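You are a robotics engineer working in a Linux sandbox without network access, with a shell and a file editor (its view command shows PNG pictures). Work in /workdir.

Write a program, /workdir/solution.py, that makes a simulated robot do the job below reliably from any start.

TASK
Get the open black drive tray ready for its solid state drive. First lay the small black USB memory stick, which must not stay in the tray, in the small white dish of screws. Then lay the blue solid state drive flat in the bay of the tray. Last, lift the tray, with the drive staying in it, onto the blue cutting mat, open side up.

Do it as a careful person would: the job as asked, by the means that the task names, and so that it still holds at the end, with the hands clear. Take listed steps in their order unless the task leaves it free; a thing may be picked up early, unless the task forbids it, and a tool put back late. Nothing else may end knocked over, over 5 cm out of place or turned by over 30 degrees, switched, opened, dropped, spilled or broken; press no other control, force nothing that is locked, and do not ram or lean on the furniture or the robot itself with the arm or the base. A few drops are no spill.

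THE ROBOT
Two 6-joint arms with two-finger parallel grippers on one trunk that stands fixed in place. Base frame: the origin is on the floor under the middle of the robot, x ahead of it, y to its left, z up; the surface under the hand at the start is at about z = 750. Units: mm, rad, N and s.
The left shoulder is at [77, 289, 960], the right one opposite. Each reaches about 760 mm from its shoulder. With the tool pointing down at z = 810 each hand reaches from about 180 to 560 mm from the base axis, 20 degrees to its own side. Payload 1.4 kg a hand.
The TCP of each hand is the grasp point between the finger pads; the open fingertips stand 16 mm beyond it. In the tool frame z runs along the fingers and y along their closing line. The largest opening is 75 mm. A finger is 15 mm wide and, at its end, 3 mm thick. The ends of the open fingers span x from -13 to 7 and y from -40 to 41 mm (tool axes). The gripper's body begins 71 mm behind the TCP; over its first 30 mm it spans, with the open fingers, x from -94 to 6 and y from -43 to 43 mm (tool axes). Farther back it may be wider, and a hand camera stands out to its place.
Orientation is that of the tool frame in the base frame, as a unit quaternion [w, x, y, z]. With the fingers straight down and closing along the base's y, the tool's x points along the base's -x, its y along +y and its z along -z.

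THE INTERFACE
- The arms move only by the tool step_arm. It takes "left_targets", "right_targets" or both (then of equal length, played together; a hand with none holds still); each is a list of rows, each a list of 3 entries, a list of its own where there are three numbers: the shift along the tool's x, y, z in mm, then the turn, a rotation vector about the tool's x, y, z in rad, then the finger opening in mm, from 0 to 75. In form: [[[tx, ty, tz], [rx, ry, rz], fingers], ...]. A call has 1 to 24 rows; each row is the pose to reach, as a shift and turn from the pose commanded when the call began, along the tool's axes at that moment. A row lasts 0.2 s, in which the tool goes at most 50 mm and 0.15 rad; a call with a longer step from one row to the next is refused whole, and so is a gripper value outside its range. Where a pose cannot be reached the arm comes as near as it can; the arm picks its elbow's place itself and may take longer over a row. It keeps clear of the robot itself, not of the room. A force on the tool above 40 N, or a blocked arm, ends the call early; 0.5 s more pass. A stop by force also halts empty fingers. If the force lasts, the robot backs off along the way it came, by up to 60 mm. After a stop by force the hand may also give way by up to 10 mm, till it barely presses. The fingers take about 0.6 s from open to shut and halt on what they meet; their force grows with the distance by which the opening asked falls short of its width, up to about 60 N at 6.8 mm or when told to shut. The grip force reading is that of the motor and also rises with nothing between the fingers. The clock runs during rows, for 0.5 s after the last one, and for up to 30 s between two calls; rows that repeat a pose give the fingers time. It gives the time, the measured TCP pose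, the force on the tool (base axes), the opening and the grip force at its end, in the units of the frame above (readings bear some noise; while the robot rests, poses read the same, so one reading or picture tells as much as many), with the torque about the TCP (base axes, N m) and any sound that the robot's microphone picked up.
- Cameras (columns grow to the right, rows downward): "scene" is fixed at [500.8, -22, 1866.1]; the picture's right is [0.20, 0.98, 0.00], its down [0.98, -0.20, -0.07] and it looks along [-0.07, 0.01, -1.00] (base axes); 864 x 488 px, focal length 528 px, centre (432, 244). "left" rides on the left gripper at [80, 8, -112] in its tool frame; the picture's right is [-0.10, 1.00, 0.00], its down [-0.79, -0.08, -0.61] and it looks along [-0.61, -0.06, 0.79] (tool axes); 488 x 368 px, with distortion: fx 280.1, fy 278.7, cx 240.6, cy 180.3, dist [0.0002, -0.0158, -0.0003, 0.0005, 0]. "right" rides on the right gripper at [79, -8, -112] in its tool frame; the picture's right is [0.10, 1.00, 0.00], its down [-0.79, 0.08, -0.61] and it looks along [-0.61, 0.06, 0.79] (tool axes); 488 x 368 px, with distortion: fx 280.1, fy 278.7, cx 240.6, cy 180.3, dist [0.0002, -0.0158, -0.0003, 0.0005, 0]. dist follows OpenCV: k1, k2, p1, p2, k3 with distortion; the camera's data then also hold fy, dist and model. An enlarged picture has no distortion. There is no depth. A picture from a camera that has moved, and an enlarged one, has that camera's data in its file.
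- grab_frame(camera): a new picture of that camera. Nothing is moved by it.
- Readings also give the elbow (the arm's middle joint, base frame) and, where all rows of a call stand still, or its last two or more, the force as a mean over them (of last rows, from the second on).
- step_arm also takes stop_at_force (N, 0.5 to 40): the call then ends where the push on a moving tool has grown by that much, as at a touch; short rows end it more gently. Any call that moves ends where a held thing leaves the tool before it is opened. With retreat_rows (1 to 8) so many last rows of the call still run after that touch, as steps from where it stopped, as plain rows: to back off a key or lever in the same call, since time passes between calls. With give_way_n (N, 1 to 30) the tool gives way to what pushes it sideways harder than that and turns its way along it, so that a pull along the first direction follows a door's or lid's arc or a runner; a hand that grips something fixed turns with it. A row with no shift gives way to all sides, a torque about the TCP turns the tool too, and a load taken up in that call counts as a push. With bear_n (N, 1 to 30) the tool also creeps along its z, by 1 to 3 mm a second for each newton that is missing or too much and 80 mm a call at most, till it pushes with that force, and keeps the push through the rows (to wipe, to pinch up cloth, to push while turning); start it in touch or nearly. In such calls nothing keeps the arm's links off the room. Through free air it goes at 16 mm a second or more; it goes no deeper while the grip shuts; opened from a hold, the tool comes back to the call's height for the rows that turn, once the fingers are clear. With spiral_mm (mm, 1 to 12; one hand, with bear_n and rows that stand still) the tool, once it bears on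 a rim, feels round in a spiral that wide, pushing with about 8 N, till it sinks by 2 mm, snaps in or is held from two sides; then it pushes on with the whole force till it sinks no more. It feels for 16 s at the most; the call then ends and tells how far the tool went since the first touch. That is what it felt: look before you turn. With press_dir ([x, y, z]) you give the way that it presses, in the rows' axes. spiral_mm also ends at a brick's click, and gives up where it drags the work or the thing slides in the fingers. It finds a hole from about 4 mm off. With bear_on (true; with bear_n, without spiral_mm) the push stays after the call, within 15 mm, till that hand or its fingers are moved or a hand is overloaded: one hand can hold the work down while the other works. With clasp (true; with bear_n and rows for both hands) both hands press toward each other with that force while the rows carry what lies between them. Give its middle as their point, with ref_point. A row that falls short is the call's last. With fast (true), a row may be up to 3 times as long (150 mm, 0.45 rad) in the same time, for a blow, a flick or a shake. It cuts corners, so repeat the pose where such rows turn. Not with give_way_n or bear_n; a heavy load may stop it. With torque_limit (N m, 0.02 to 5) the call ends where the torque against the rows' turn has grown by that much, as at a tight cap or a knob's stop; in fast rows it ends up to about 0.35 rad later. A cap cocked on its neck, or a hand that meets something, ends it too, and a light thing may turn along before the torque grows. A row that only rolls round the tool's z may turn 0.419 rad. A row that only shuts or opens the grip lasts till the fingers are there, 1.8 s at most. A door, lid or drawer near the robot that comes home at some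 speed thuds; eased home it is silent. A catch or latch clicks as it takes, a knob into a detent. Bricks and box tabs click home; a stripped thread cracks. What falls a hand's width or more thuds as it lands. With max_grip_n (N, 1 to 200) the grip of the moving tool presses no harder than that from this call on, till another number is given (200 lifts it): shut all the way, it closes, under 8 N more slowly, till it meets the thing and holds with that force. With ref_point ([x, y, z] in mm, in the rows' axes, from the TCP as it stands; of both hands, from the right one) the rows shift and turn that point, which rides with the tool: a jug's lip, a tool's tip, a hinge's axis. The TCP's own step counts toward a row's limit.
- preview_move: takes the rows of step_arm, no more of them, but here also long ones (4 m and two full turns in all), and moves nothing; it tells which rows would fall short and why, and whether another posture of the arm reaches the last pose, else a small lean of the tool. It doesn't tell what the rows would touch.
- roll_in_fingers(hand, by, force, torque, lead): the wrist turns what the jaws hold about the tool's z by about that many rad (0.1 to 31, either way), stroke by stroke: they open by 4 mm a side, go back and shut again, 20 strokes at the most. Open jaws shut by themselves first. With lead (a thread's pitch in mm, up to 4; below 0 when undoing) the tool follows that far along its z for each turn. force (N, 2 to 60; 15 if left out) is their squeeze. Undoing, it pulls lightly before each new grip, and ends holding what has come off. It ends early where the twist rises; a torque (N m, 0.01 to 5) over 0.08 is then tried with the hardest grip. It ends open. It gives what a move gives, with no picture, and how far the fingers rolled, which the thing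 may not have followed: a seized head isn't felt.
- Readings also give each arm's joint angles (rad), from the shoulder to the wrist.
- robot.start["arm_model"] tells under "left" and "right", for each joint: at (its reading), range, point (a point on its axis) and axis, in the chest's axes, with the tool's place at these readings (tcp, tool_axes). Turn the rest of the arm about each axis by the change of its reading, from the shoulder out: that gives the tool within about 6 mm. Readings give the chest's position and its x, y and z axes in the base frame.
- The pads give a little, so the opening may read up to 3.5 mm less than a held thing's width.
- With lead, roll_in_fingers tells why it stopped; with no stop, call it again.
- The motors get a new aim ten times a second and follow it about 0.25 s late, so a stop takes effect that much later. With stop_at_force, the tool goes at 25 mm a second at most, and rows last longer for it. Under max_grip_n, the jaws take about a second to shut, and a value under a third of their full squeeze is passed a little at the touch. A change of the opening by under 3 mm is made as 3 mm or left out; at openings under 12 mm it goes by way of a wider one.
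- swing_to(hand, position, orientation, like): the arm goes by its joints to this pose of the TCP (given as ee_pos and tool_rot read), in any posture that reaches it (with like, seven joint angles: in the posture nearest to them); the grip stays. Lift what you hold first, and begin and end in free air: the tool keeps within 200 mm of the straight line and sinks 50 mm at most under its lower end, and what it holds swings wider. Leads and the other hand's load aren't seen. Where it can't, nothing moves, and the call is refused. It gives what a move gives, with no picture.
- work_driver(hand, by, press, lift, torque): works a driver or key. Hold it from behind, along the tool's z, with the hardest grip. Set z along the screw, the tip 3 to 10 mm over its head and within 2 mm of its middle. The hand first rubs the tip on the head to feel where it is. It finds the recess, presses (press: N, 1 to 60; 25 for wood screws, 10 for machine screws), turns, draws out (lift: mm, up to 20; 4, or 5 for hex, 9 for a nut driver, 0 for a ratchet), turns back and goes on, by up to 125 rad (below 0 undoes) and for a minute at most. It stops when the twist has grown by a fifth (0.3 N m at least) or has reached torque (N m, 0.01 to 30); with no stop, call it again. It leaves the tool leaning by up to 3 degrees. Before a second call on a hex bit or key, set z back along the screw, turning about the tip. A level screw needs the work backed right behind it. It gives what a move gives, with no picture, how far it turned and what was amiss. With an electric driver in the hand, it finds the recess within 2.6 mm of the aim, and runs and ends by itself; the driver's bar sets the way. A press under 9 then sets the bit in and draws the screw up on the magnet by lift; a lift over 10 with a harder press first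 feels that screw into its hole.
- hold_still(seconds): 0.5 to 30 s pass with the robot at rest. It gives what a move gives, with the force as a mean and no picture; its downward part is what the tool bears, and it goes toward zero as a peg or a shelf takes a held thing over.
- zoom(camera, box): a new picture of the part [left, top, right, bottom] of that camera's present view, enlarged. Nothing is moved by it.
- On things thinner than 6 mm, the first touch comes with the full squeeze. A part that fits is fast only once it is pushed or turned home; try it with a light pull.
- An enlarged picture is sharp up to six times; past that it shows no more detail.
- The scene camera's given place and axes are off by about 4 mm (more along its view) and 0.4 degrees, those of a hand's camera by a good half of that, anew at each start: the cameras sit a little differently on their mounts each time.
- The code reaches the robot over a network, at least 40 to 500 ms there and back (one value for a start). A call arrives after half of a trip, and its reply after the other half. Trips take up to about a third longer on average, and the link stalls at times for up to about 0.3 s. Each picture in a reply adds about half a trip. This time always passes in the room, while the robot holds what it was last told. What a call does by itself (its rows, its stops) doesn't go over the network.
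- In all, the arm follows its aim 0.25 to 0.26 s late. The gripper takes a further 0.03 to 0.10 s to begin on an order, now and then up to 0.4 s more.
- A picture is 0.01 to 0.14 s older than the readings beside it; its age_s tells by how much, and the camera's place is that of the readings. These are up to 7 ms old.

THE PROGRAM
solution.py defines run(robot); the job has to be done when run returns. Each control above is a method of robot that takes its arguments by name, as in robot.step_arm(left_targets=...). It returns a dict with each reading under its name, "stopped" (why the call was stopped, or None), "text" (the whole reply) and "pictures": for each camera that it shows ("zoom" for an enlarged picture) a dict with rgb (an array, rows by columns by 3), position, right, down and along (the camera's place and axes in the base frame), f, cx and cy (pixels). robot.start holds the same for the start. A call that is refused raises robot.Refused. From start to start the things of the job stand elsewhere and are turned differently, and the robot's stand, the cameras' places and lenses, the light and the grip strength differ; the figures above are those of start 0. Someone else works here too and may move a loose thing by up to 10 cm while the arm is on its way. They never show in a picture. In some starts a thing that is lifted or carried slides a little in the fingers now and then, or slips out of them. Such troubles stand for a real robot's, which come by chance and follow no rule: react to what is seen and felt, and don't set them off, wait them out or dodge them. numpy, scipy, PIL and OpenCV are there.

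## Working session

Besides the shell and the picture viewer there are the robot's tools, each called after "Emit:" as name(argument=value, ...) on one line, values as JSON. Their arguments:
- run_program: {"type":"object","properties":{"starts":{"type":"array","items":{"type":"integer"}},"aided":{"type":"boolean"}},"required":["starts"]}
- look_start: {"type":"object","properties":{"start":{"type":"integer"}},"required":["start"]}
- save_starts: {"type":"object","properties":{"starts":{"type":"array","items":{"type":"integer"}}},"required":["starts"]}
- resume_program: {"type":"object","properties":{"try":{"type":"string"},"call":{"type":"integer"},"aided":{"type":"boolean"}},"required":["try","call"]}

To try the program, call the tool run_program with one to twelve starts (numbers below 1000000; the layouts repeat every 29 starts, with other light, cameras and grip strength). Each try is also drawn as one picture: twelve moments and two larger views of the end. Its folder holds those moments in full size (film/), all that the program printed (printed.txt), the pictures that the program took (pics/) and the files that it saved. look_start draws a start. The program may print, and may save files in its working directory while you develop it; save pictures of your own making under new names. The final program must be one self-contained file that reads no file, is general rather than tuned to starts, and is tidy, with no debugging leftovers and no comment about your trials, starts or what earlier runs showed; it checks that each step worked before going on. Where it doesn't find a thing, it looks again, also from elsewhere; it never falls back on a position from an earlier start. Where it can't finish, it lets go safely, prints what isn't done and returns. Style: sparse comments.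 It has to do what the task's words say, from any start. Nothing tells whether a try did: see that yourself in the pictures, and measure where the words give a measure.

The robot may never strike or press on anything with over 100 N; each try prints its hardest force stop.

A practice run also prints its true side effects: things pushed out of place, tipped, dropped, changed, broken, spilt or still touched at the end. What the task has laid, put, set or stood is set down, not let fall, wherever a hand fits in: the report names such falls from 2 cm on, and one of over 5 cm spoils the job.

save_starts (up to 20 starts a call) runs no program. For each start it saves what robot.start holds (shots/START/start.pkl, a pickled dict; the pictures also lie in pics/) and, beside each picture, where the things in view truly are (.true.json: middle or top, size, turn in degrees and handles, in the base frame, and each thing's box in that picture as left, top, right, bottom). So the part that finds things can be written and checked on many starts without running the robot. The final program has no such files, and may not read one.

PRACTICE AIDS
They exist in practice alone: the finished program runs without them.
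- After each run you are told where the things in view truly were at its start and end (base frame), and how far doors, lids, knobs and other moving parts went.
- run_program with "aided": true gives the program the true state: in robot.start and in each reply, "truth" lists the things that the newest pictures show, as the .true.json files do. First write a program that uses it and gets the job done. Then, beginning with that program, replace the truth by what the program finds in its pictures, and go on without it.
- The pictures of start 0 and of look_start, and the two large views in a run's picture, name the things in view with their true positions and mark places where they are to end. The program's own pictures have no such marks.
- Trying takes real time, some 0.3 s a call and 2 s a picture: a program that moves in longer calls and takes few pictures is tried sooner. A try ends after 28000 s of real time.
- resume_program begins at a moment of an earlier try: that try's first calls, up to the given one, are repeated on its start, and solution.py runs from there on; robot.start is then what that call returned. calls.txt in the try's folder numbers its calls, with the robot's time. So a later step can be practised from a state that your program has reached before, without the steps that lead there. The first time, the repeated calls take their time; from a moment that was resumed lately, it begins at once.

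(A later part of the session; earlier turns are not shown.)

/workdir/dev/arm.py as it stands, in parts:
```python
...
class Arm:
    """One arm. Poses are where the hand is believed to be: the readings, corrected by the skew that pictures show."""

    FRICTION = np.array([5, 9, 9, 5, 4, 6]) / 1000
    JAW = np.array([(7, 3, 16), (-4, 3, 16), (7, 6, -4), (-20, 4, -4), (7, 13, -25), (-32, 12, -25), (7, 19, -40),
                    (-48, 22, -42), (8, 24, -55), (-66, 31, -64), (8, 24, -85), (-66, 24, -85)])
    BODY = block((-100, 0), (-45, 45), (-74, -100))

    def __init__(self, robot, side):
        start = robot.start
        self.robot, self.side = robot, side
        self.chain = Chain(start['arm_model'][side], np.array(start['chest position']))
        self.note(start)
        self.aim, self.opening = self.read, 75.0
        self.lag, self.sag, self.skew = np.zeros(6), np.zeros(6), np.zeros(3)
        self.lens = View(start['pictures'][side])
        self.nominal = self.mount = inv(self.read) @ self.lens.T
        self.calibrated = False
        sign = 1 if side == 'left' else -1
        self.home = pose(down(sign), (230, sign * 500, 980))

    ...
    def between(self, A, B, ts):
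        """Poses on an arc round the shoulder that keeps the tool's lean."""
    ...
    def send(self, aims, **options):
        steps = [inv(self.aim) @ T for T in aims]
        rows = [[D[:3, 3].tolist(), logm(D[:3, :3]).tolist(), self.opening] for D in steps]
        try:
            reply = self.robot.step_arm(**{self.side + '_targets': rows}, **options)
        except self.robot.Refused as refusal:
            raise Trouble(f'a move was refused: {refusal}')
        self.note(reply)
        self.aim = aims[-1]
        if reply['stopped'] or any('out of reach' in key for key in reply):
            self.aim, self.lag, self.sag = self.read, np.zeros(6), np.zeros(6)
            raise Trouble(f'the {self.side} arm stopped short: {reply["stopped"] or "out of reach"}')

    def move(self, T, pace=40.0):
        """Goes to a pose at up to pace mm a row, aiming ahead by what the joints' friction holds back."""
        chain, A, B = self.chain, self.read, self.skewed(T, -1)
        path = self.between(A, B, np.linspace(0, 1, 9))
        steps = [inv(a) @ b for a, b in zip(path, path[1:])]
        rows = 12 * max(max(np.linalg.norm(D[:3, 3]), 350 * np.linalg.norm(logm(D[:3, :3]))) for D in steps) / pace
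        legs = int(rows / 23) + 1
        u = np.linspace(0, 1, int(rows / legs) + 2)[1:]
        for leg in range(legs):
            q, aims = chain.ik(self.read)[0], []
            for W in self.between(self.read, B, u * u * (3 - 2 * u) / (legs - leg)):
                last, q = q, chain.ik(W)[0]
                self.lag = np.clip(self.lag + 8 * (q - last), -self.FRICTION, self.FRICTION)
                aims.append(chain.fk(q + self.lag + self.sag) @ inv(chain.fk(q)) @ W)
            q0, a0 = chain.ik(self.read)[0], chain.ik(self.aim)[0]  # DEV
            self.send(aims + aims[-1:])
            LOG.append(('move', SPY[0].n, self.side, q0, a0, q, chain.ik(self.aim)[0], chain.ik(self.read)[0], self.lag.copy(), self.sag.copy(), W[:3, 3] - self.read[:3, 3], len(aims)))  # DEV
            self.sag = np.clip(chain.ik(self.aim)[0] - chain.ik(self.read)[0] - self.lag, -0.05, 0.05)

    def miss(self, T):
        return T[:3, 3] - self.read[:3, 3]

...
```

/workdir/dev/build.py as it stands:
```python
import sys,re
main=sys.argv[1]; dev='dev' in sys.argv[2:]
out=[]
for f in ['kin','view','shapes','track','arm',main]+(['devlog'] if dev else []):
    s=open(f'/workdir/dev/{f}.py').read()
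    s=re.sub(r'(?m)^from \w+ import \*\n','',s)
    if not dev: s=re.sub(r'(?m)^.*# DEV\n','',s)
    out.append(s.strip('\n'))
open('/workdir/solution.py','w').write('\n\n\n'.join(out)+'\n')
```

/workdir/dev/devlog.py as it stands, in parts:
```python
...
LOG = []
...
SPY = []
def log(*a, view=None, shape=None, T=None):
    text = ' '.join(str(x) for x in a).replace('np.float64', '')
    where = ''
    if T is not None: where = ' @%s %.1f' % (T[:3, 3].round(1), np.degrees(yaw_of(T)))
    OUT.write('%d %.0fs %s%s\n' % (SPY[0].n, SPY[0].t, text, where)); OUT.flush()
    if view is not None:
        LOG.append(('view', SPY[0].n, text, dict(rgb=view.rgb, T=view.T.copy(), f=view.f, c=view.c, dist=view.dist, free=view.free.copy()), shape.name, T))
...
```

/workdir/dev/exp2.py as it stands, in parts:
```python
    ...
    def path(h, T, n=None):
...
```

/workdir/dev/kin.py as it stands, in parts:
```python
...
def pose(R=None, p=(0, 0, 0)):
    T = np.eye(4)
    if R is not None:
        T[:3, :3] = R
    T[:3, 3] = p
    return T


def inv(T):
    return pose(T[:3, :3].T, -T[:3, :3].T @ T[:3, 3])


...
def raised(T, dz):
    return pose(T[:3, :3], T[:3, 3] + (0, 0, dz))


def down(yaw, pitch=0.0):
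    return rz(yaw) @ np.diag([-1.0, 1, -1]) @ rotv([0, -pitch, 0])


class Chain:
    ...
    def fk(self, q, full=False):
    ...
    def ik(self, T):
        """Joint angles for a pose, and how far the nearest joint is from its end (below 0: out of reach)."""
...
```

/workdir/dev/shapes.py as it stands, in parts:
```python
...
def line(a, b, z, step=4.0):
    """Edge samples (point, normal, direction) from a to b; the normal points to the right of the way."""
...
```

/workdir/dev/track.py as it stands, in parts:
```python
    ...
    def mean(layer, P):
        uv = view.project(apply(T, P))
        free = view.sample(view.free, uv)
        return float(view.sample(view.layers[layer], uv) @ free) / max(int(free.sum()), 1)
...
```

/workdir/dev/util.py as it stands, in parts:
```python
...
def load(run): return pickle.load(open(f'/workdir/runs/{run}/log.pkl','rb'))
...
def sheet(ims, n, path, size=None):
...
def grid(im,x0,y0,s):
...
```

```bash
cd /workdir/dev; cat moves.py show.py; python3 moves.py 009_start3 80-100; grep -v "stops so far" ../runs/009_start3/dev.txt | head -120
```

```text
import sys; sys.path.insert(0,'/workdir/dev')
from util import *
run=sorted(glob.glob(f'/workdir/runs/{sys.argv[1]}*'))[-1]; a,b=map(int,sys.argv[2].split('-'))
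L=pickle.load(open(run+'/log.pkl','rb')); I=lambda v:' '.join('%4d'%round(x*1000) for x in v)
for e in L:
    if a<=e[1]<=b:
        if e[0]=='call' and e[2]=='step_arm':
            side='left' if 'left_targets' in e[3] else 'right'; r=e[4]
            print(e[1],side[0],len(e[3][side+'_targets']),'last',np.round(e[3][side+'_targets'][-1][0],1),'pos',r[side+'_ee_pos'],'F',r[side+'_ft_force'],r[side+'_finger_gap'],(r['stopped'] or '')[:30])
        if e[0]=='move':
            _,n,side,q0,a0,q,a1,q1,lag,sag,miss,rows=e
            print('     want',I(q-q0),'| got',I(q1-q0),'| off',I(a1-q1),'| miss',miss.round(1))
import sys; sys.path.insert(0,'/workdir/dev')
from util import *
from arm import *
SH={s.name:s for s in (TRAY,DRIVE,DISH,STICK,fingers(75))}
def mk(d):
    v=View(dict(rgb=d['rgb'],right=d['T'][:3,0],down=d['T'][:3,1],along=d['T'][:3,2],position=d['T'][:3,3],f=d['f'][0],fy=d['f'][1],cx=d['c'][0]+.5,cy=d['c'][1]+.5,dist=d['dist'])); v.free=d['free']; return v
def views(run):
    run=sorted(glob.glob(f'/workdir/runs/{run}*'))[-1]
    return [(e[1],e[2],mk(e[3]),SH[e[4]],e[5]) for e in pickle.load(open(run+'/log.pkl','rb')) if e[0]=='view']
if __name__=='__main__':
    import re
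    ims=[]; a,b=(map(int,sys.argv[3].split('-')) if len(sys.argv)>3 else (0,9999))
    for run in sys.argv[1].split(','):
      for n,text,v,sh,T in views(run):
        if re.search(sys.argv[2],text) and a<=n<=b:
            im=draw(v,sh,T) if 'raw' not in sys.argv else (255*(v.rgb/255)**.8).astype(np.uint8)
            cs,_=cv2.findContours(v.free,cv2.RETR_LIST,cv2.CHAIN_APPROX_SIMPLE); cv2.drawContours(im,cs,-1,(0,160,0),1)
            im=cv2.resize(im,None,fx=400/im.shape[1],fy=400/im.shape[1],interpolation=cv2.INTER_AREA)
            cv2.putText(im,f'{run[-7:]} {n} {text[:26]}',(3,14),0,0.45,(255,255,0),1,cv2.LINE_AA); ims.append(im)
    print(len(ims)); sheet(ims[:20],4,'/workdir/dev/a.png',(400,305))
80 l 14 last [  -1.5 -237.8   51.4] pos [422.6, 371.3, 931.1] F [-5.0, -0.3, -0.9] 74.9 
     want  690  213  -81 -357   13  -46 | got  693  209  -79 -360    8  -45 | off    4   11  -16    0    4   -1 | miss [-0.7  2.  -0.9]
81 l 14 last [  27.5 -298.    46.9] pos [484.8, 81.4, 882.8] F [-2.9, 2.2, -0.5] 74.9 
     want  671  252 -131 -341   -8  -58 | got  671  255 -148 -329  -10  -54 | off    4    8    1  -12   -2   -5 | miss [-1.4  1.3 -2.8]
83 l 21 last [229.4 111.8 -96.5] pos [317.9, 290.9, 863.5] F [3.0, -1.0, -0.1] 74.9 
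     want -265 -566  806  208    1 -1674 | got -268 -566  822  191    3 -1673 | off   -3  -10    3    5    5   -6 | miss [ 1.5 -1.2  3.5]
85 l 7 last [ 0.8 -2.5 77. ] pos [318.5, 294.4, 790.2] F [0.3, -1.0, 1.9] 74.9 
     want  -15  187  146 -340  -12  -64 | got  -18  194  141 -334  -12  -65 | off   -1    1    8    0   -3   -5 | miss [ 0.3 -0.7  0.7]
87 l 3 last [-3.8 -0.  15.3] pos [316.7, 291.9, 775.5] F [0.6, -0.8, 1.2] 74.9 
     want    8   49   25  -82   -6    6 | got   10   44   27  -80  -10    8 | off    7    6    5   -3    0    5 | miss [ 0.9  1.2 -0.6]
88 l 2 last [ 6.4  7.7 -2.7] pos [322.4, 294.1, 776.2] F [-2.5, -0.2, 0.0] 74.9 
     want   -3    5   -2   -3    4   -2 | got   -6    9  -15   -1   10   -6 | off    0    2    0   -4    2   -3 | miss [-4.8 -1.  -1.3]
89 l 2 last [-7.1 -8.1  0.3] pos [315.3, 291.8, 774.1] F [2.3, 0.8, -2.4] 74.9 
     want    4   -4   13   -1   -6    4 | got   10   -6   19   -4   -7   10 | off    4  -15   11   -2   -5    4 | miss [2.3 1.3 0.8]
90 l 2 last [ 6.3  4.6 -1.4] pos [316.8, 294.4, 774.9] F [-0.7, -1.3, -0.4] 74.9 
     want   -6    1   -7    3    1   -5 | got  -11    1   -6    7    1  -11 | off   -2   -3   -7    4    3   -3 | miss [ 0.8 -1.3 -0. ]
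91 l 2 last [-3.6  3.5  0.8] pos [320.2, 291.2, 775.3] F [0.0, 2.1, -1.1] 74.9 
     want    4    0    0   -4    0    5 | got    8    0   -3  -12   -3    8 | off    4    0   -4    1    2    6 | miss [-2.6  1.9 -0.4]
93 l 2 last [-0.9 -6.6 -0.4] pos [316.1, 290.9, 775.0] F [2.5, 0.0, -1.8] 74.9 
     want    5   -1    1    7    0    2 | got    9   -1    3   11   -2    7 | off    0   -6    1    8    2    1 | miss [1.8 1.  0.3]
94 l 2 last [ 5.6  5.6 -1. ] pos [318.5, 294.7, 775.4] F [-0.8, 1.2, -0.7] 74.9 
     want   -4    0   -2   -4    2   -5 | got  -17   -1   -2   -4    0  -17 | off    2   -2   -6   -2    9    2 | miss [-0.6 -2.8 -0.1]
95 l 2 last [-5.5 -0.7  1.8] pos [318.8, 290.1, 775.4] F [-1.9, 1.1, 0.2] 74.9 
     want   13    1    0    0    2   12 | got   22    1    1   -7    6   22 | off    3    5   -7    5    5    4 | miss [-0.9  1.8 -0.1]
96 l 2 last [ 2.2 -4.   0.5] pos [315.8, 292.6, 775.1] F [-1.4, -0.8, 0.8] 74.9 
     want   -9    0   -1    7   -4   -9 | got   -9    2   -2   16   -2   -6 | off   -7    4   -7    7   -6  -11 | miss [ 2.1 -0.7  0.2]
97 l 2 last [ 0.6  4.7 -2.2] pos [318.3, 292.2, 775.4] F [1.6, -1.5, -1.7] 74.9 
     want   -1   -1    1   -8   -2   -4 | got   -2   -1   -1   -7   -3  -10 | off   -6   -7   -1   -5   -5   -5 | miss [-0.4 -0.3 -0.1]
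99 l 3 last [-1.8 -9.1 13.7] pos [315.5, 291.8, 771.7] F [-1.7, -0.2, 8.8] 74.9 
     want    1   33    9  -46   -4    9 | got    7    5   15  -26   -6   17 | off   -7   32    6  -25   -3   -1 | miss [ 2.5  1.4 -5.5]
100 l 3 last [6.  9.6 2.4] pos [315.9, 293.9, 765.6] F [-0.7, -0.2, 1.4] 74.9 stopped in row 3 (left hand): 
4 9s area dish [390   0] 0.5 @[443.5  78.6 749.7] -7.7
5 9s close dish 0.52 @[447.6  95.6 755.7] -8.2
6 9s area dish [390 330] 0.51 @[331.2 279.7 762.3] -108.0
7 9s close dish 0.4 @[337.9 276.8 771.8] -107.7
8 9s area dish [ 390 -330] 0.84 @[ 282.1 -235.8  749.3] 159.7
9 9s close dish 0.75 @[ 283.4 -235.1  751.7] 159.8
9 9s inside stick 0.31 [ 9.9 15.6  5. ] @[ 268.7 -246.3  756.8] -16.0
10 9s area tray [390   0] 0.93 @[429.4  34.2 735.3] -98.3
11 9s close tray 0.93 @[429.7  34.4 735.8] -98.3
11 9s inside stick 0.75 [-4.2  0.1  5. ] @[432.8  54.7 740.8] -8.7
11 9s plan stick right 1.72 pitch 15 at [425.  56. 774.] -9 to [ 279. -228.  777.] -55 ease 1.0
14 21s calibrate right 0.86 [-2.  -0.2 -0.4] @[-2.  -0.2 -0.4] 0.0
16 24s sight tray 0.88 shift [1.2 2.5 2.9] tilt [-0.8  1.2] @[430.8  36.9 752.9] -98.6
16 24s stick 0.79 [-20.6   0.5   5. ] @[432.7  59.8 757.4] -9.3
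18 26s sight tray 0.87 shift [-0.7  0.7  0.3] tilt [-0.  -0.1] @[428.4  40.2 752.8] -98.5
18 26s stick 0.77 [-20.5   1.    4.9] @[432.4  60.2 757.7] -8.7
18 26s miss 40 [1.2 2.3 3. ] z 757.7
20 27s sight tray 0.86 shift [-0.5  0.5  0.3] tilt [0.1 0. ] @[427.9  40.5 753.1] -98.5
20 27s stick 0.82 [-20.6   1.4   4.7] @[432.4  60.7 757.8] -8.7
20 27s miss 12 [-0.7 -0.1 -0.1] z 757.8
22 30s down [ 0.6 -1.   1.4]
23 33s gap 17.5
24 35s gap 17.5
25 35s in hand 0.69 [-1.4  0.   0.4] [-0.1 -7.5 -0.8] @[429.1  62.7 792.3] -9.0
29 44s gap 17.2
30 44s in hand 0.57 [-3.5 -0.6 -0.7] [-0.4  2.7  0.1] @[ 281.9 -231.5  795.6] -54.5
31 44s sight dish 0.85 shift [-10.5  -2.1   1.2] tilt [1.2 0.4] @[ 272.9 -237.2  751.2] 159.5
33 46s sight dish 0.84 shift [-0.4  0.7 -0.1] tilt [ 0.  -0.2] @[ 273.8 -235.9  750.9] 159.7
38 52s gap 17.2
39 52s in hand 0.69 [ 0.9  0.  -1.9] [-0.4  3.1  0.5] @[ 270.2 -238.2  775.8] -54.1
40 52s sight dish 0.91 shift [-0.5  0.3  0.2] tilt [-0.1  0. ] @[ 273.4 -236.   751. ] 159.8
45 58s touch 5.036818432333121 1.2 [ 271.4 -233.9  779.5]
46 59s touch 3 3.7 [ 271.7 -233.6  779. ]
47 59s gap 17.2
53 68s area dish [ 273. -236.] 0.54 @[ 283.3 -235.1  751.5] 159.8
54 68s area dish [ 273. -236.] 0.54 @[ 282.9 -235.3  750.9] -20.3
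55 68s close dish 0.54 @[ 283.4 -235.1  751.7] -20.2
56 68s area dish [ 390 -330] 0.67 @[ 282.3 -235.7  749.7] -20.3
57 68s close dish 0.54 @[ 283.3 -235.1  751.6] 159.8
58 68s area dish [390   0] 0.53 @[445.2  96.  746.8] -8.1
59 68s close dish 0.49 @[447.4  95.7 755.3] -8.3
60 68s area dish [660   0] 0.0 @[759.  190.1 748.3] -179.5
61 68s area dish [390 330] 0.52 @[331.2 279.7 762.2] -108.0
62 68s close dish 0.4 @[338.  276.8 771.9] -107.6
64 75s sweep dish 0.46 @[324.  295.4 740.9] -110.6
66 78s sweep dish 0.51 @[553.8 431.3 752.5] -179.6
68 81s sweep dish 0.32 @[417.6  30.  767.4] 169.6
70 83s sweep dish 0.45 @[418.   30.4 745.9] -101.4
73 93s sweep dish 0.61 @[ 273.3 -240.   753.1] 160.4
74 93s sight dish 0.91 shift [-0.2 -0.3  0.5] tilt [0.2 0.1] @[ 273.1 -240.3  753.6] 160.4
75 98s inside stick 0.63 [-3.  -0.9  4.8] @[ 276.6 -240.1  758.5] -50.0
76 98s area tray [428.  41.] 0.93 @[429.8  34.4 736.2] -98.3
76 98s inside drive 0.05 [ 7.  19.9  5. ] @[450.8  40.8 741.2] -98.4
77 98s area drive [390   0] 0.02 @[432.9   9.2 749. ] 171.6
78 98s area drive [390 330] 0.99 @[321.8 288.3 741.9] -107.7
79 98s close drive 0.98 @[319.4 289.7 736. ] -107.7
79 98s plan drive left 0.47 pitch 0 at [319. 290. 767.] -108 to [432.  51. 772.] -98 ease 1.0
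82 107s calibrate left 0.87 [-1.5  1.  -0.6] @[-1.5  1.  -0.6] -0.0
84 112s sight drive 0.98 shift [-0.2  3.3 -1.1] tilt [-0.2  0.4] @[319.2 292.9 748.9] -110.3
86 114s sight drive 0.95 shift [-1.2 -0.6 -0. ] tilt [0. 0.] @[317.6 293.1 748.9] -110.3
86 114s miss 25 [2.8 0.9 0.6] z 748.9
92 120s sight drive 0.93 shift [ 0.3 -1.1  0.4] tilt [-0.1 -0.1] @[317.9 292.  749.3] -110.5
92 120s miss 9 [ 1.5 -1.7 -0. ] z 749.3
98 125s sight drive 0.93 shift [ 0.2  1.2 -0. ] tilt [-0.1 -0. ] @[318.  293.2 749.2] -110.3
98 125s miss 9 [ 0.6  0.4 -0.1] z 749.2
100 127s PRINT the left arm stopped short: stopped in row 3 (left hand): the force on the tool passed its limit at 40 N (the readings are from after the stop); the commanded pose is now the measured one
105 139s area dish [ 273. -240.] 0.54 @[ 283.4 -235.1  751.6] -20.2
106 139s area dish [ 273. -240.] 0.56 @[ 283.  -235.3  750.9] -20.3
107 139s close dish 0.55 @[ 283.3 -235.2  751.5] 159.8
108 139s area dish [ 390 -330] 0.66 @[ 282.3 -235.7  749.6] 159.6
109 139s close dish 0.55 @[ 283.4 -235.1  751.6] -20.2
110 139s area dish [390   0] 0.52 @[445.2  96.  746.7] -8.1
111 139s close dish 0.49 @[447.5  95.7 755.8] -8.3
112 139s area dish [660   0] 0.0 @[759.  190.1 748.3] -179.5
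113 139s area dish [390 330] 0.51 @[329.1 288.9 754.3] 72.6
114 139s close dish 0.39 @[325.  292.9 734.3] 72.6
116 147s sweep dish 0.47 @[313.9 298.1 740.9] -110.6
118 150s sweep dish 0.51 @[555.6 419.9 746.9] -179.3
120 153s sweep dish 0.36 @[416.   30.8 764.7] -10.1
122 155s sweep dish 0.45 @[415.3  31.7 745. ] -100.9
125 165s sweep dish 0.55 @[ 273.5 -239.7  754.6] 160.3
126 165s sight dish 0.92 shift [-0.  -0.3 -0.4] tilt [ 0.1 -0. ] @[ 273.5 -239.9  754.1] 160.3
127 170s inside stick 0.65 [-2.5 -0.   4.8] @[ 276.  -240.8  758.9] -53.3
128 170s area tray [430.  34.] 0.92 @[429.8  34.4 736.2] -98.3
128 170s inside drive 0.06 [ 4.  19.8  4.9] @[451.2  43.8 741.2] -98.3
129 170s area drive [318. 293.] 0.98 @[318.4 289.9 736.2] -107.5
129 170s plan drive left 0.47 pitch 0 at [318. 290. 767.] -107 to [432.  51. 772.] -98 ease 1.0
132 181s sight drive 0.98 shift [-1.   2.9 -1.3] tilt [0.1 0.1] @[317.4 292.8 748.7] -110.3
134 183s sight drive 0.95 shift [-1.1  0.6  0.4] tilt [ 0. -0.] @[316.6 293.6 749.1] -110.0
134 183s miss 25 [0.9 0.9 2.2] z 749.1
136 184s sight drive 0.94 shift [ 0.1 -0.1 -0.1] tilt [-0.1 -0. ] @[316.6 293.5 749. ] -110.0
136 184s miss 9 [ 1.7  0.9 -0.1] z 749.0
142 189s sight drive 0.95 shift [ 0.1 -1.2  0.2] tilt [-0.1 -0.1] @[316.6 292.3 749.2] -110.2
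142 189s miss 9 [1.6 4.3 1.8] z 749.2
148 194s sight drive 0.93 shift [0.2 1.5 0.3] tilt [ 0.1 -0.1] @[316.8 293.7 749.5] -110.0
148 194s miss 9 [ 1.  -1.3 -1.2] z 749.5
153 198s sight drive 0.93 shift [-0.3 -0.  -0.3] tilt [0.  0.1] @[316.6 293.7 749.2] -110.0
153 198s miss 9 [ 1.8  0.3 -0.7] z 749.2
155 201s down [ 1.6 -1.7 -1.1]
156 202s gap 69.3
157 204s gap 69.3
158 204s in hand 0.87 [1.6 0.1 0.3] [-0.  -0.1 -0.1] @[317.2 293.8 793.9] -110.1
160 211s gap 69.3
161 211s in hand 0.98 [-0.  -0.   0.2] [-0. -0.  0.] @[432.5  52.  793.9] -98.7
162 211s sight tray 0.83 shift [-2.5  0.7  1.2] tilt [0.  0.4] @[427.2  35.1 751.2] -101.2
168 216s sight tray 0.79 shift [ 0.2 -0.7 -0.2] tilt [ 0.  -0.2] @[427.5  34.8 750.8] -101.2
173 221s gap 69.3
174 221s in hand 0.98 [-0. -0. -0.] [-0. -0. -0.] @[427.4  52.1 772.5] -101.6
175 221s sight tray 0.82 shift [-0.  -0.   0.5] tilt [0.  0.3] @[427.5  34.6 751.4] -101.2
182 229s touch 8.812551034931516 2.7 [433.5  49.8 774.1]
183 230s gap 69.3
190 244s area dish [ 274. -240.] 0.55 @[ 283.4 -235.1  751.7] -20.2
191 244s area dish [ 274. -240.] 0.59 @[ 283.1 -235.1  751.3] -20.3
192 244s close dish 0.56 @[ 283.4 -235.1  751.8] 159.8
193 244s area dish [ 390 -330] 0.7 @[ 282.3 -235.7  749.7] -20.3
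194 244s close dish 0.56 @[ 283.3 -235.1  751.5] 159.8
195 244s area dish [390   0] 0.45 @[441.5  51.3 747.1] -99.0
196 244s close dish 0.41 @[439.   52.1 738.6] -98.9
197 244s area dish [660   0] 0.0 @[759.  190.1 748.2] -179.5
198 244s area dish [390 330] 0.61 @[542.7 407.4 749.7] 93.6
```

```bash
cd /workdir/dev; cat util.py | head -60; cat > t12.py <<'E'
import sys; sys.path.insert(0,'/workdir/dev')
from util import *
import matplotlib; matplotlib.use('Agg'); import matplotlib.pyplot as plt
runs=sorted(glob.glob('/workdir/runs/00[89]*'))
fig,ax=plt.subplots(6,4,figsize=(18,18))
for r in runs:
    L=pickle.load(open(r+'/log.pkl','rb'))
    for e in L:
        if e[0]=='move':
            _,n,side,q0,a0,q,a1,q1,lag,sag,miss,rows=e
            if np.abs(q-q0).max()>0.15: continue
            for j in range(6):
                c='r' if rows<=2 else 'b'
                ax[j,0].plot((a1-a0)[j]*1e3,(q1-q0)[j]*1e3,c+'.'); 
                ax[j,1].plot((a1-q0)[j]*1e3,(q1-q0)[j]*1e3,c+'.')
                ax[j,2].plot((q1-q0)[j]*1e3,(a1-q1)[j]*1e3,c+'.')
                ax[j,3].plot((q-q0)[j]*1e3,(q1-q0)[j]*1e3,c+'.')
for j in range(6):
    for k,t in enumerate(['daim vs got','aim-q0 vs got','got vs off','want vs got']):
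        ax[j,k].set_xlim(-35,35); ax[j,k].set_ylim(-35,35); ax[j,k].grid(); ax[j,k].set_title(f'j{j} {t}')
plt.tight_layout(); plt.savefig('/workdir/dev/a.png',dpi=70)
E
python3 t12.py
```

```text
import sys; sys.path.insert(0,'/workdir/dev')
import pickle, numpy as np, cv2, glob, os, json
np.set_printoptions(precision=2,suppress=True,linewidth=170)
def load(run): return pickle.load(open(f'/workdir/runs/{run}/log.pkl','rb'))
def pics(log, pat):
    out=[]
    for e in log:
        if e[0].startswith(pat) and e[1]['pictures']:
            out.append((e[0],e[1],list(e[1]['pictures'].values())[0]))
    return out
def sheet(ims, n, path, size=None):
    if size is None: size=(max(i.shape[1] for i in ims),max(i.shape[0] for i in ims))
    o=[]
    for i in ims:
        s=min(size[0]/i.shape[1],size[1]/i.shape[0])
        if abs(s-1)>0.02: i=cv2.resize(i,None,fx=s,fy=s,interpolation=cv2.INTER_AREA if s<1 else cv2.INTER_CUBIC)
        c=np.zeros((size[1],size[0],3),np.uint8); i=i[:size[1],:size[0]]; c[:i.shape[0],:i.shape[1]]=i; o.append(c)
    while len(o)%n: o.append(np.zeros_like(o[0]))
    cv2.imwrite(path,np.vstack([np.hstack(o[k:k+n]) for k in range(0,len(o),n)])[:,:,::-1])
def grid(im,x0,y0,s):
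    im=im.copy()
    for x in range(-100,101,10):
        u=int((x-x0)*s)
        if 0<=u<im.shape[1]: cv2.line(im,(u,0),(u,8),(255,255,0)); cv2.putText(im,str(x),(u-10,20),0,0.35,(255,255,0))
    for y in range(-100,101,10):
        v=int((y-y0)*s)
        if 0<=v<im.shape[0]: cv2.line(im,(0,v),(8,v),(255,255,0)); cv2.putText(im,str(y),(10,v+3),0,0.35,(255,255,0))
    return im
def truth(r): return {x['name']:x for x in r.get('truth',[]) if not (x['name']=='solid state drive' and x['centre'][0]>700 and x['centre'][1]>250)}
def truths(L):
    """accumulated truth for each log entry"""
    cur={}; out=[]
    for e in L:
        cur=dict(cur); cur.update(truth(e[1])); out.append(cur)
    return out
def pics(log, pat):
    out=[]; T=truths(log)
    for e,t in zip(log,T):
        if e[0].startswith(pat) and e[1]['pictures']:
            r=dict(e[1]); r['T']=t
            out.append((e[0],r,list(e[1]['pictures'].values())[0]))
    return out
def draw(view, shape, T, scale=1, gamma=0.8):
    from view import inv
    im=(255*(view.rgb/255)**gamma).astype(np.uint8)
    im=cv2.resize(im,None,fx=scale,fy=scale,interpolation=cv2.INTER_CUBIC)
    C=inv(view.T)@T; seen=shape.seen_from(inv(C)[:3,3])
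    from view import apply
    for u in view.pixels(apply(C,shape.P[seen])):
        cv2.circle(im,tuple(int(round(a*16)) for a in ((u+.5)*scale-.5)),12,(255,0,0),-1,cv2.LINE_AA,4)
    return im
def tpose(t):
    from view import pose,rz
    return pose(rz(np.radians(t['yaw'])),t['centre'][:2]+[t['foot_top_z'][0]])Traceback (most recent call last):
  File "/workdir/dev/t12.py", line 3, in <module>
    import matplotlib; matplotlib.use('Agg'); import matplotlib.pyplot as plt
    ^^^^^^^^^^^^^^^^^
ModuleNotFoundError: No module named 'matplotlib'
```

```bash
cd /workdir/dev; cat >> util.py <<'E'

def scatter(panels, n, path, size=260, lim=35):
    ims=[]
    for title,pts in panels:
        im=np.full((size,size,3),255,np.uint8); s=size/2/lim; c=size//2
        for g in range(-lim//10*10,lim+1,10):
            u=int(c+g*s); col=(120,120,120) if g==0 else (225,225,225)
            cv2.line(im,(u,0),(u,size),col); cv2.line(im,(0,u),(size,u),col)
        for x,y,col in pts: cv2.circle(im,(int(c+x*s),int(c-y*s)),2,col,-1)
        cv2.putText(im,title,(3,12),0,0.45,(0,0,0),1,cv2.LINE_AA); cv2.rectangle(im,(0,0),(size-1,size-1),(0,0,0)); ims.append(im)
    sheet(ims,n,path)
E
cat > t12.py <<'E'
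import sys; sys.path.insert(0,'/workdir/dev')
from util import *
runs=sorted(glob.glob('/workdir/runs/00[89]*'))
P=[[[] for j in range(6)] for k in range(4)]
for r in runs:
    L=pickle.load(open(r+'/log.pkl','rb'))
    for e in L:
        if e[0]=='move':
            _,n,side,q0,a0,q,a1,q1,lag,sag,miss,rows=e
            if np.abs(q-q0).max()>0.15: continue
            for j in range(6):
                c=(255,0,0) if rows<=2 else (0,0,255)
                for k,(x,y) in enumerate([(a1-a0,q1-q0),(a1-q0,q1-q0),(q1-q0,a1-q1),(q-q0,q1-q0)]): P[k][j].append((x[j]*1e3,y[j]*1e3,c))
scatter([(f'j{j} {t}',P[k][j]) for k,t in enumerate(['daim vs got','aim-q0 vs got','got vs off','want vs got']) for j in range(6)],6,'a.png')
E
python3 t12.py
```

```text
(no output)
```

View /workdir/dev/a.png

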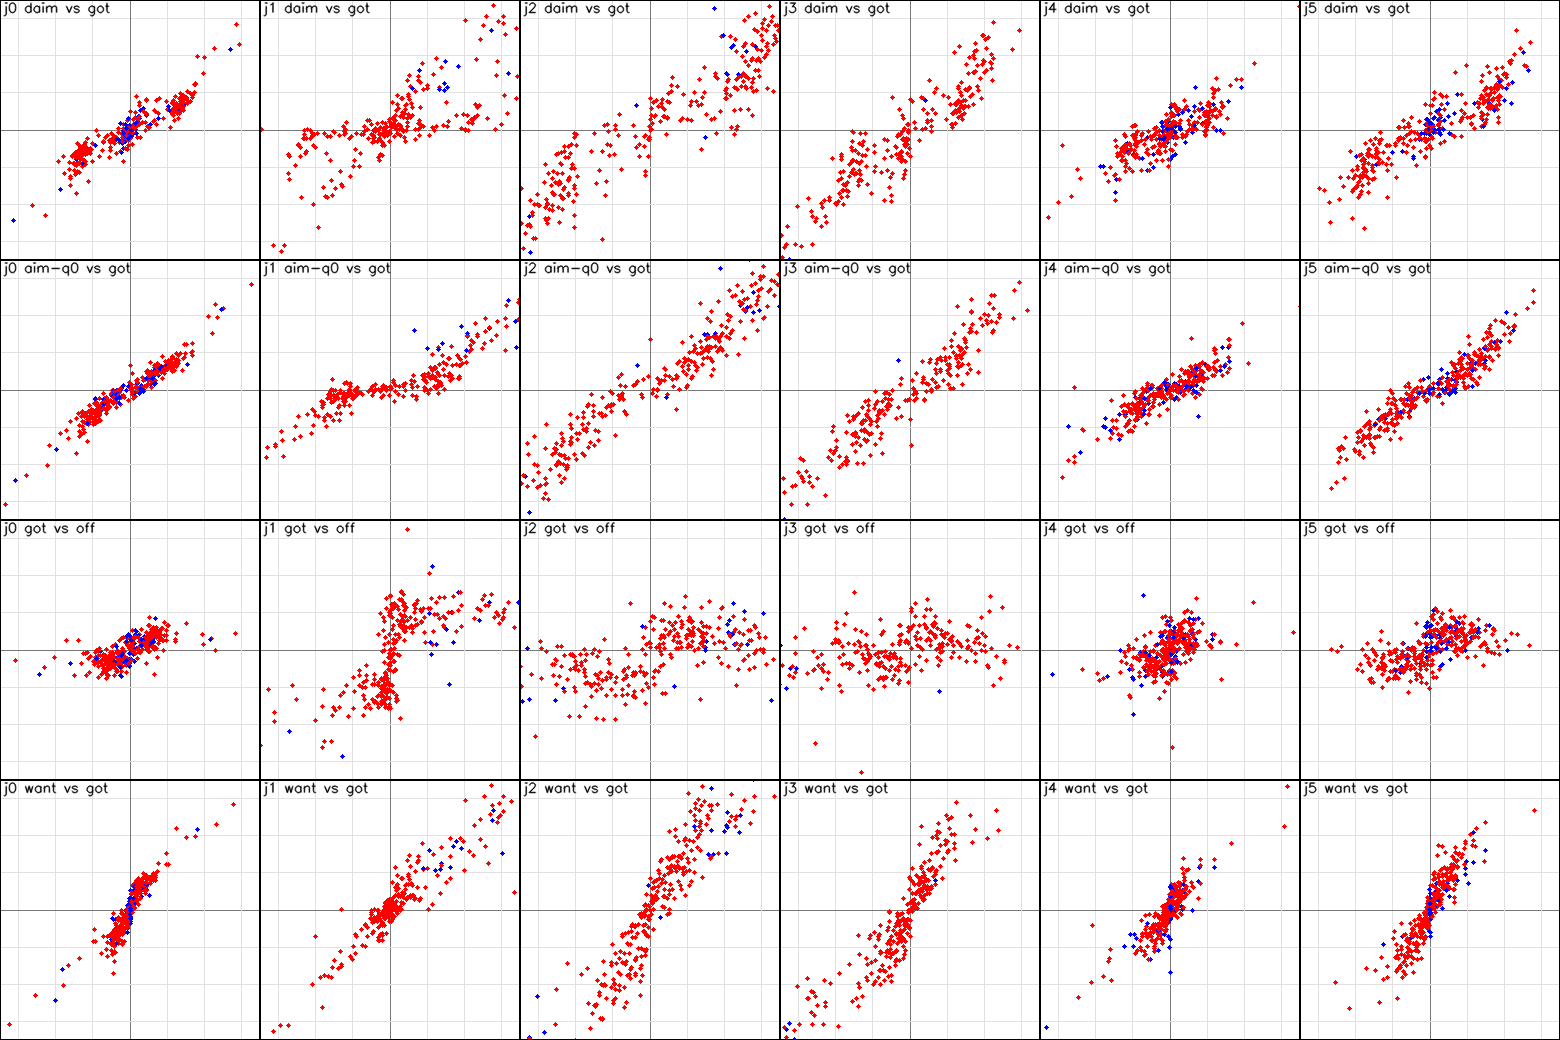

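```bash
cd /workdir/dev; cat > t13.py <<'E'
import sys; sys.path.insert(0,'/workdir/dev')
from util import *
from scipy.optimize import least_squares
runs=sorted(glob.glob('/workdir/runs/00[89]*'))
D=[]
for i,r in enumerate(runs):
    L=pickle.load(open(r+'/log.pkl','rb'))
    for e in L:
        if e[0]=='move':
            _,n,side,q0,a0,q,a1,q1,lag,sag,miss,rows=e
            D.append((i*2+(side=='left'),rows,q0,a0,q,a1,q1))
arm=np.array([d[0] for d in D]); rows=np.array([d[1] for d in D]); q0,a0,q,a1,q1=[np.array([d[k] for d in D])*1e3 for k in range(2,7)]
small=np.abs(q-q0).max(1)<30
print(len(D),small.sum())
for name,use in (('small',small),('mid',~small&(np.abs(q-q0).max(1)<400)),('big',np.abs(q-q0).max(1)>=400)):
  print(name,use.sum())
  for j in range(6):
    u=(a1-q0)[use,j]; o=(a0-q0)[use,j]; g=(q1-q0)[use,j]
    def res(p,c=True):
        v=u-p[2]-(p[3]*o if c else 0)
        return v-p[0]*np.tanh(v/p[1])-g
    s=least_squares(res,[5,8,0,0],loss='soft_l1',f_scale=2); s2=least_squares(lambda p:res(p,False),[5,8,0],loss='soft_l1',f_scale=2)
    print(j,s.x,'mad',np.round(1.48*np.median(np.abs(s.fun)),2),'|',s2.x,np.round(1.48*np.median(np.abs(s2.fun)),2),'| now',np.round(1.48*np.median(np.abs((q1-q)[use,j])),2), 'arm means',np.array([np.mean(s2.fun[arm[use]==a]) for a in np.unique(arm[use])]).round(1) if name=='small' else '')
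E
python3 t13.py
```

```text
544 236
small 236
0 [ 7.24 16.12  0.14  0.19] mad 1.42 | [ 8.13 20.26  0.13] 1.49 | now 3.82 arm means [-0.9 -0.1 -0.7  0.3 -1.2 -0.1 -1.2  1.   0.4  0.7 -0.2  0.3]
1 [14.16 14.24 -2.07  0.05] mad 2.16 | [14.66 14.86 -2.16] 2.19 | now 2.68 arm means [-0.1 -0.1  2.2 -0.9 -0.8  0.2 -2.4  0.  -0.3  0.7  0.5 -0.3]
2 [ 5.72  6.96 -1.48  0.08] mad 3.99 | [ 5.51  6.27 -1.63] 4.03 | now 9.02 arm means [-1.1 -0.2 -3.  -1.5 -0.6 -2.2  0.1 -1.8  2.9  1.1  0.3  0.4]
3 [ 2266.69 11824.78     0.76     0.36] mad 3.99 | [ 7145.59 33026.47     0.59] 3.97 | now 6.39 arm means [ 0.  -0.8  0.4  0.3  1.1  1.9  0.3  3.2 -1.8 -1.3 -0.2 -2.6]
4 [25618.36 52011.67     0.22     0.34] mad 2.34 | [ 53035.3  103081.26      0.14] 2.11 | now 2.54 arm means [-0.8 -0.1  0.3 -1.4 -0.2  0.4  0.1  1.5  0.1 -0.3 -1.3 -0.6]
5 [ 5.39 10.44  0.14  0.08] mad 2.75 | [ 5.46 11.13  0.16] 2.78 | now 5.25 arm means [-1.   0.2 -1.8 -1.4 -3.3 -0.3  0.   1.9 -0.1  1.6  0.7  0.1]
mid 162
0 [ 3.73  5.53 -0.18  0.17] mad 1.4 | [ 3.6   4.18 -0.2 ] 1.65 | now 2.72 arm means 
1 [13.32 22.31 -2.39  0.03] mad 4.21 | [13.4  22.63 -2.3 ] 4.06 | now 5.41 arm means 
2 [ 6.12  0.02 -2.11  0.21] mad 4.7 | [ 6.13  0.04 -2.65] 4.95 | now 6.41 arm means 
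3 [ 5.54 46.53 -0.04  0.32] mad 5.09 | [ 5.48 42.51 -0.03] 4.57 | now 5.35 arm means 
4 [ 5.42  8.25 -0.01  0.21] mad 2.33 | [ 6.11  8.95 -0.2 ] 2.36 | now 2.86 arm means 
5 [4.83 5.42 0.34 0.09] mad 2.04 | [4.72 5.04 0.34] 2.14 | now 2.92 arm means 
big 146
0 [3.98 4.47 0.32 0.1 ] mad 2.13 | [4.03 4.29 0.32] 2.18 | now 3.73 arm means 
1 [ 10.63 107.43  -0.54   0.03] mad 4.96 | [ 10.6  102.85  -0.62] 4.91 | now 4.71 arm means 
2 [  8.07 111.53  -3.17   0.01] mad 5.69 | [  7.97 107.24  -3.23] 5.51 | now 6.61 arm means 
3 [  3.14 190.33   0.34   0.13] mad 4.31 | [  3.13 200.47   0.64] 4.37 | now 5.91 arm means 
4 [ 2.73 22.56 -0.26  0.27] mad 4.19 | [ 2.95 26.14 -0.4 ] 4.09 | now 5.58 arm means 
5 [ 4.39 65.14  0.13  0.09] mad 3.17 | [ 4.46 53.95  0.21] 3.23 | now 4.86 arm means 
```

```bash
cd /workdir/dev; cat > t14.py <<'E'
import sys; sys.path.insert(0,'/workdir/dev')
from util import *
from kin import *
from scipy.optimize import least_squares
st=pickle.load(open(sorted(glob.glob('/workdir/shots/*/start.pkl'))[0],'rb'))
CH={s:Chain(st['arm_model'][s],np.array(st['chest position'])) for s in ('left','right')}
runs=sorted(glob.glob('/workdir/runs/'+sys.argv[1]+'*'))
D=[]
for i,r in enumerate(runs):
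    L=pickle.load(open(r+'/log.pkl','rb'))
    for e in L:
        if e[0]=='move':
            _,n,side,q0,a0,q,a1,q1,lag,sag,miss,rows=e
            T,p,a=CH[side].fk(q1,True); J=np.cross(a,T[:3,3]-p).T/1000
            D.append((i*2+(side=='left'),rows,q0*1e3,a0*1e3,q*1e3,a1*1e3,q1*1e3,J,miss))
size=np.array([np.abs(d[4]-d[2]).max() for d in D]); 
def run(p):
    F,s,gain,c=np.abs(p[:6]),np.abs(p[6:12]),p[12],p[13]; b0=p[14:20]
    B={}; out=[]
    for arm,rows,q0,a0,q,a1,q1,J,miss in D:
        b=B.get(arm,b0); u=a1-q0-b-c*(a0-q0-b)*(np.abs(q-q0).max()<30); g=u.copy(); lo=np.zeros(6); hi=np.abs(u)
        g=np.maximum(np.abs(u)-F,0)
        for _ in range(6): g=g-(g+F*(1-np.exp(-g/s))-np.abs(u))/(1+F/s*np.exp(-g/s))
        g*=np.sign(u); r=(q1-q0)-g
        got=q1-q0
        B[arm]=b+gain*np.clip(a1-q1-np.sign(got)*F*(1-np.exp(-np.abs(got)/s))-b,-15,15)
        out.append(np.r_[J@r,r*0.1])
    return np.array(out)
w=np.where(size<150,1,0.3)[:,None]
p0=np.r_[4,11,6,3,3.5,4.5, 6,2,4,10,4,4, .3,0, np.zeros(6)]
for fixc in (True,False):
  def res(p):
    p=p.copy()
    if fixc: p[13]=0
    return np.r_[(run(p)*w).ravel(),(p-p0)*0.05]
  s=least_squares(res,p0,loss='soft_l1',f_scale=1,max_nfev=25)
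  print('F',s.x[:6],'s',s.x[6:12],'gain,c',s.x[12:14],'b0',s.x[14:])
  o=run(s.x); miss=np.array([d[8] for d in D])
  for name,use in (('small',size<30),('mid',(size>=30)&(size<150)),('big',size>=150)):
    print(name,use.sum(),'model',1.48*np.median(np.abs(o[use,:3]),0),np.percentile(np.linalg.norm(o[use,:3],axis=1),[50,90,97]),'now',np.percentile(np.linalg.norm(miss[use],axis=1),[50,90,97]))
E
python3 t14.py '00[89]'
```

```text
F [ 3.88 12.56  5.85  4.76  6.63  4.44] s [ 2.94  1.75  1.36 10.2   6.16  2.26] gain,c [      0.14 1017014.85] b0 [-0.39 -2.08 -0.46 -1.25 -1.14  0.96]
small 236 model [2391825.04 1787039.71 4725220.24] [4089175.53 7609074.23 9454439.5 ] now [2.58 5.38 6.38]
mid 107 model [0.93 0.92 1.42] [1.58 5.49 8.99] now [2.56 6.38 8.71]
big 201 model [1.29 0.92 1.76] [1.87 4.75 7.99] now [2.26 4.37 6.32]
F [ 3.97 12.48  6.01  4.81  6.59  4.52] s [2.9  1.81 1.54 9.85 5.85 2.29] gain,c [0.12 0.06] b0 [-0.32 -2.56 -0.55 -1.18 -0.88  0.89]
small 236 model [0.94 0.64 0.83] [1.2  2.47 3.58] now [2.58 5.38 6.38]
mid 107 model [0.96 0.91 1.48] [1.5  5.57 9.25] now [2.56 6.38 8.71]
big 201 model [1.28 0.91 1.69] [1.83 4.53 8.07] now [2.26 4.37 6.32]
```

```bash
cd /workdir/dev; cp arm.py old/arm_v1.py; cp job.py old/job_v1.py; python3 - <<'E'
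s=open('arm.py').read()
s=s.replace("""    FRICTION = np.array([5, 9, 9, 5, 4, 6]) / 1000
""","""    FRICTION = np.array([4, 12, 6, 4.5, 5.5, 4.5]) / 1000
    BREAKAWAY = np.array([3.5, 2, 2, 9, 6, 2.7]) / 1000
""")
s=s.replace("self.lag, self.sag, self.skew = np.zeros(6), np.zeros(6), np.zeros(3)","self.sag, self.skew = np.zeros(6), np.zeros(3)")
s=s.replace("self.aim, self.lag, self.sag = self.read, np.zeros(6), np.zeros(6)","self.aim = self.read")
a=s.index("        for leg in range(legs):"); b=s.index("    def miss(")
s=s[:a]+'''        for leg in range(legs):
            q, lag, aims = chain.ik(self.read)[0], np.zeros(6), []
            for W in self.between(self.read, B, u * u * (3 - 2 * u) / (legs - leg)):
                last, q = q, chain.ik(W)[0]
                lag += (np.sign(q - last) * self.FRICTION - lag) * (1 - np.exp(-np.abs(q - last) / self.BREAKAWAY))
                aims.append(chain.fk(q + lag + self.sag) @ inv(chain.fk(q)) @ W)
            q0, a0 = chain.ik(self.read)[0], chain.ik(self.aim)[0]  # DEV
            self.send(aims + aims[-1:])
            LOG.append(('move', SPY[0].n, self.side, q0, a0, q, chain.ik(self.aim)[0], chain.ik(self.read)[0], lag.copy(), self.sag.copy(), W[:3, 3] - self.read[:3, 3], len(aims)))  # DEV
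            self.sag += 0.2 * np.clip(q - chain.ik(self.read)[0], -0.015, 0.015)

'''+s[b:]
s=s.replace("u = np.linspace(0, 1, int(rows / legs) + 2)[1:]","u = np.linspace(0, 1, max(int(rows / legs) + 2, self.least))[1:]")
s=s.replace("        self.calibrated = False\n","        self.calibrated = False\n        self.least = 2\n")
open('arm.py','w').write(s)
E
cat > exp5.py <<'E'
from arm import *
def run(robot):
    rng=np.random.default_rng(1)
    for side,sg in (('left',1),('right',-1)):
        arm=Arm(robot,side)
        for P,yaw in (((320,sg*290,840),-1.9*sg),((450,sg*120,840),0.2)):
            T0=pose(down(yaw),P); arm.least=2
            arm.move(raised(T0,60)); arm.move(T0)
            for k in range(8):
                for least in (2,4,8):
                    arm.least=least
                    T=pose(T0[:3,:3],T0[:3,3]+rng.normal(size=3)*1.3)
                    arm.move(T,1000); log('small',side,least,arm.miss(T).round(1))
                    if k%2:
                        T=raised(T,-9); arm.move(T,1000); log('down',side,least,arm.miss(T).round(1))
                        arm.move(T0,1000); log('up',side,least,arm.miss(T0).round(1))
        arm.least=2; arm.move(raised(T0,100)); arm.move(arm.home)
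E
python3 build.py exp5 dev
```

```text
(no output)
```

Emit:
run_program(starts=[3], aided=true)

```text
start 3: the program ran to its end; ended at 335 s after 207 calls; force stops 0; side effects: none; picture: runs/010_start3/film.png
truly, at the start (base frame, mm): usb stick middle [431.0, 59.0, 759.0], turned -8.0 degrees; white screw dish top [275.0, -235.0, 751.0], turned -20.0 degrees; solid state drive middle [317.0, 294.0, 753.0], turned -108.0 degrees; black enclosure tray bay top [430.0, 55.0, 755.0], turned -98.0 degrees; enclosure tray middle [428.0, 39.0, 766.0], turned -98.0 degrees; blue cutting mat top [650.0, 0.0, 753.0], turned -90.0 degrees; black enclosure power switch middle [422.0, -56.0, 767.0], turned to -12.0 degrees (shut -12.0, open 12.0); drive screw middle [253.0, -218.0, 755.0], turned 7.0 degrees; drive screw middle [271.0, -228.0, 754.0], turned -178.0 degrees; drive screw middle [247.0, -234.0, 754.0], turned 89.0 degrees; screw dish middle [275.0, -235.0, 756.0], turned -20.0 degrees; drive screw middle [266.0, -241.0, 755.0], turned 18.0 degrees; drive screw middle [285.0, -245.0, 754.0], turned -125.0 degrees; hard drive middle [535.0, 425.0, 763.0], turned -86.0 degrees; cutting mat middle [649.0, 1.0, 751.0], turned -90.0 degrees
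truly, at the end (base frame, mm): usb stick middle [431.0, 59.0, 759.0], turned -8.0 degrees; white screw dish top [275.0, -235.0, 751.0], turned -20.0 degrees; solid state drive middle [317.0, 294.0, 753.0], turned -108.0 degrees; black enclosure tray bay top [430.0, 55.0, 755.0], turned -98.0 degrees; enclosure tray middle [428.0, 39.0, 766.0], turned -98.0 degrees; blue cutting mat top [650.0, 0.0, 753.0], turned -90.0 degrees; screw dish middle [275.0, -235.0, 756.0], turned -20.0 degrees; hard drive middle [535.0, 425.0, 763.0], turned -86.0 degrees; hard drive middle [525.0, 620.0, 763.0], turned -95.0 degrees; square usb plug middle [546.0, -481.0, 756.0], turned 160.0 degrees; screwdriver middle [574.0, -348.0, 757.0], turned -153.0 degrees; rubber foot middle [503.0, 775.0, 753.0], turned -90.0 degrees
truly, parts that move: black enclosure power switch turns from -12 (shut) to 12 (open) degrees: -12 at the start, -12 to -12 on the way, -12 at the end
```

```bash
cd /workdir/dev; python3 - <<'E'
import re,numpy as np,collections
np.set_printoptions(precision=2,suppress=True)
D=collections.defaultdict(list)
for l in open('../runs/010_start3/dev.txt'):
    m=re.match(r'\d+ \d+s (small|down|up) (\w+) (\d) \[(.*)\]',l)
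    if m: D[m[1],m[3]].append([float(x) for x in m[4].split()])
for k in sorted(D):
    a=np.array(D[k]); print(k,len(a),'mean',a.mean(0),'rms',np.sqrt((a**2).mean(0)),'max',np.abs(a).max(0))
E
python3 t14.py 010
```

```text
('down', '2') 16 mean [-0.08 -0.11 -0.06] rms [1.01 0.45 1.36] max [2.4 1.1 3.6]
('down', '4') 16 mean [ 0.02  0.09 -0.19] rms [0.67 0.44 1.3 ] max [1.2 0.9 2.4]
('down', '8') 16 mean [ 0.09  0.13 -0.04] rms [0.73 0.51 1.09] max [1.4 0.9 2.2]
('small', '2') 32 mean [-0.04 -0.03  0.22] rms [0.68 0.47 1.07] max [1.6 1.3 3.1]
('small', '4') 32 mean [0.11 0.07 0.32] rms [0.87 0.4  0.97] max [1.9 1.2 1.6]
('small', '8') 32 mean [ 0.08 -0.13  0.09] rms [0.99 0.62 1.16] max [2.8 1.6 2.7]
('up', '2') 16 mean [ 0.42 -0.06 -0.16] rms [0.95 0.65 0.99] max [1.8 1.5 2. ]
('up', '4') 16 mean [ 0.03 -0.04  0.01] rms [0.9  0.52 1.31] max [2.  0.9 2.6]
('up', '8') 16 mean [-0.41  0.07 -0.12] rms [0.77 0.37 1.24] max [1.9 0.7 2.7]
F [ 3.79 11.95  5.75  4.57  5.02  7.4 ] s [ 3.35  1.56  1.92 15.8   3.73  2.72] gain,c [ 0.03 17.8 ] b0 [ 0.47 -1.12 -3.08  1.48  0.74 -0.12]
small 117 model [39.8  16.87 86.56] [ 70.09 133.35 152.86] now [1.23 2.07 3.32]
mid 75 model [0.71 0.54 1.25] [1.14 2.05 2.3 ] now [1.22 2.37 2.78]
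big 15 model [0.83 0.9  2.83] [2.42 3.74 5.64] now [1.43 3.41 5.44]
F [ 3.79 12.01  5.75  4.61  4.88  7.37] s [ 3.37  1.54  1.82 16.3   3.56  2.71] gain,c [0.02 0.02] b0 [ 0.46 -1.13 -3.04  1.47  0.71 -0.1 ]
small 117 model [0.74 0.54 1.3 ] [1.17 2.22 2.97] now [1.23 2.07 3.32]
mid 75 model [0.71 0.54 1.25] [1.17 2.06 2.27] now [1.22 2.37 2.78]
big 15 model [0.83 0.9  2.86] [2.44 3.74 5.66] now [1.43 3.41 5.44]
```

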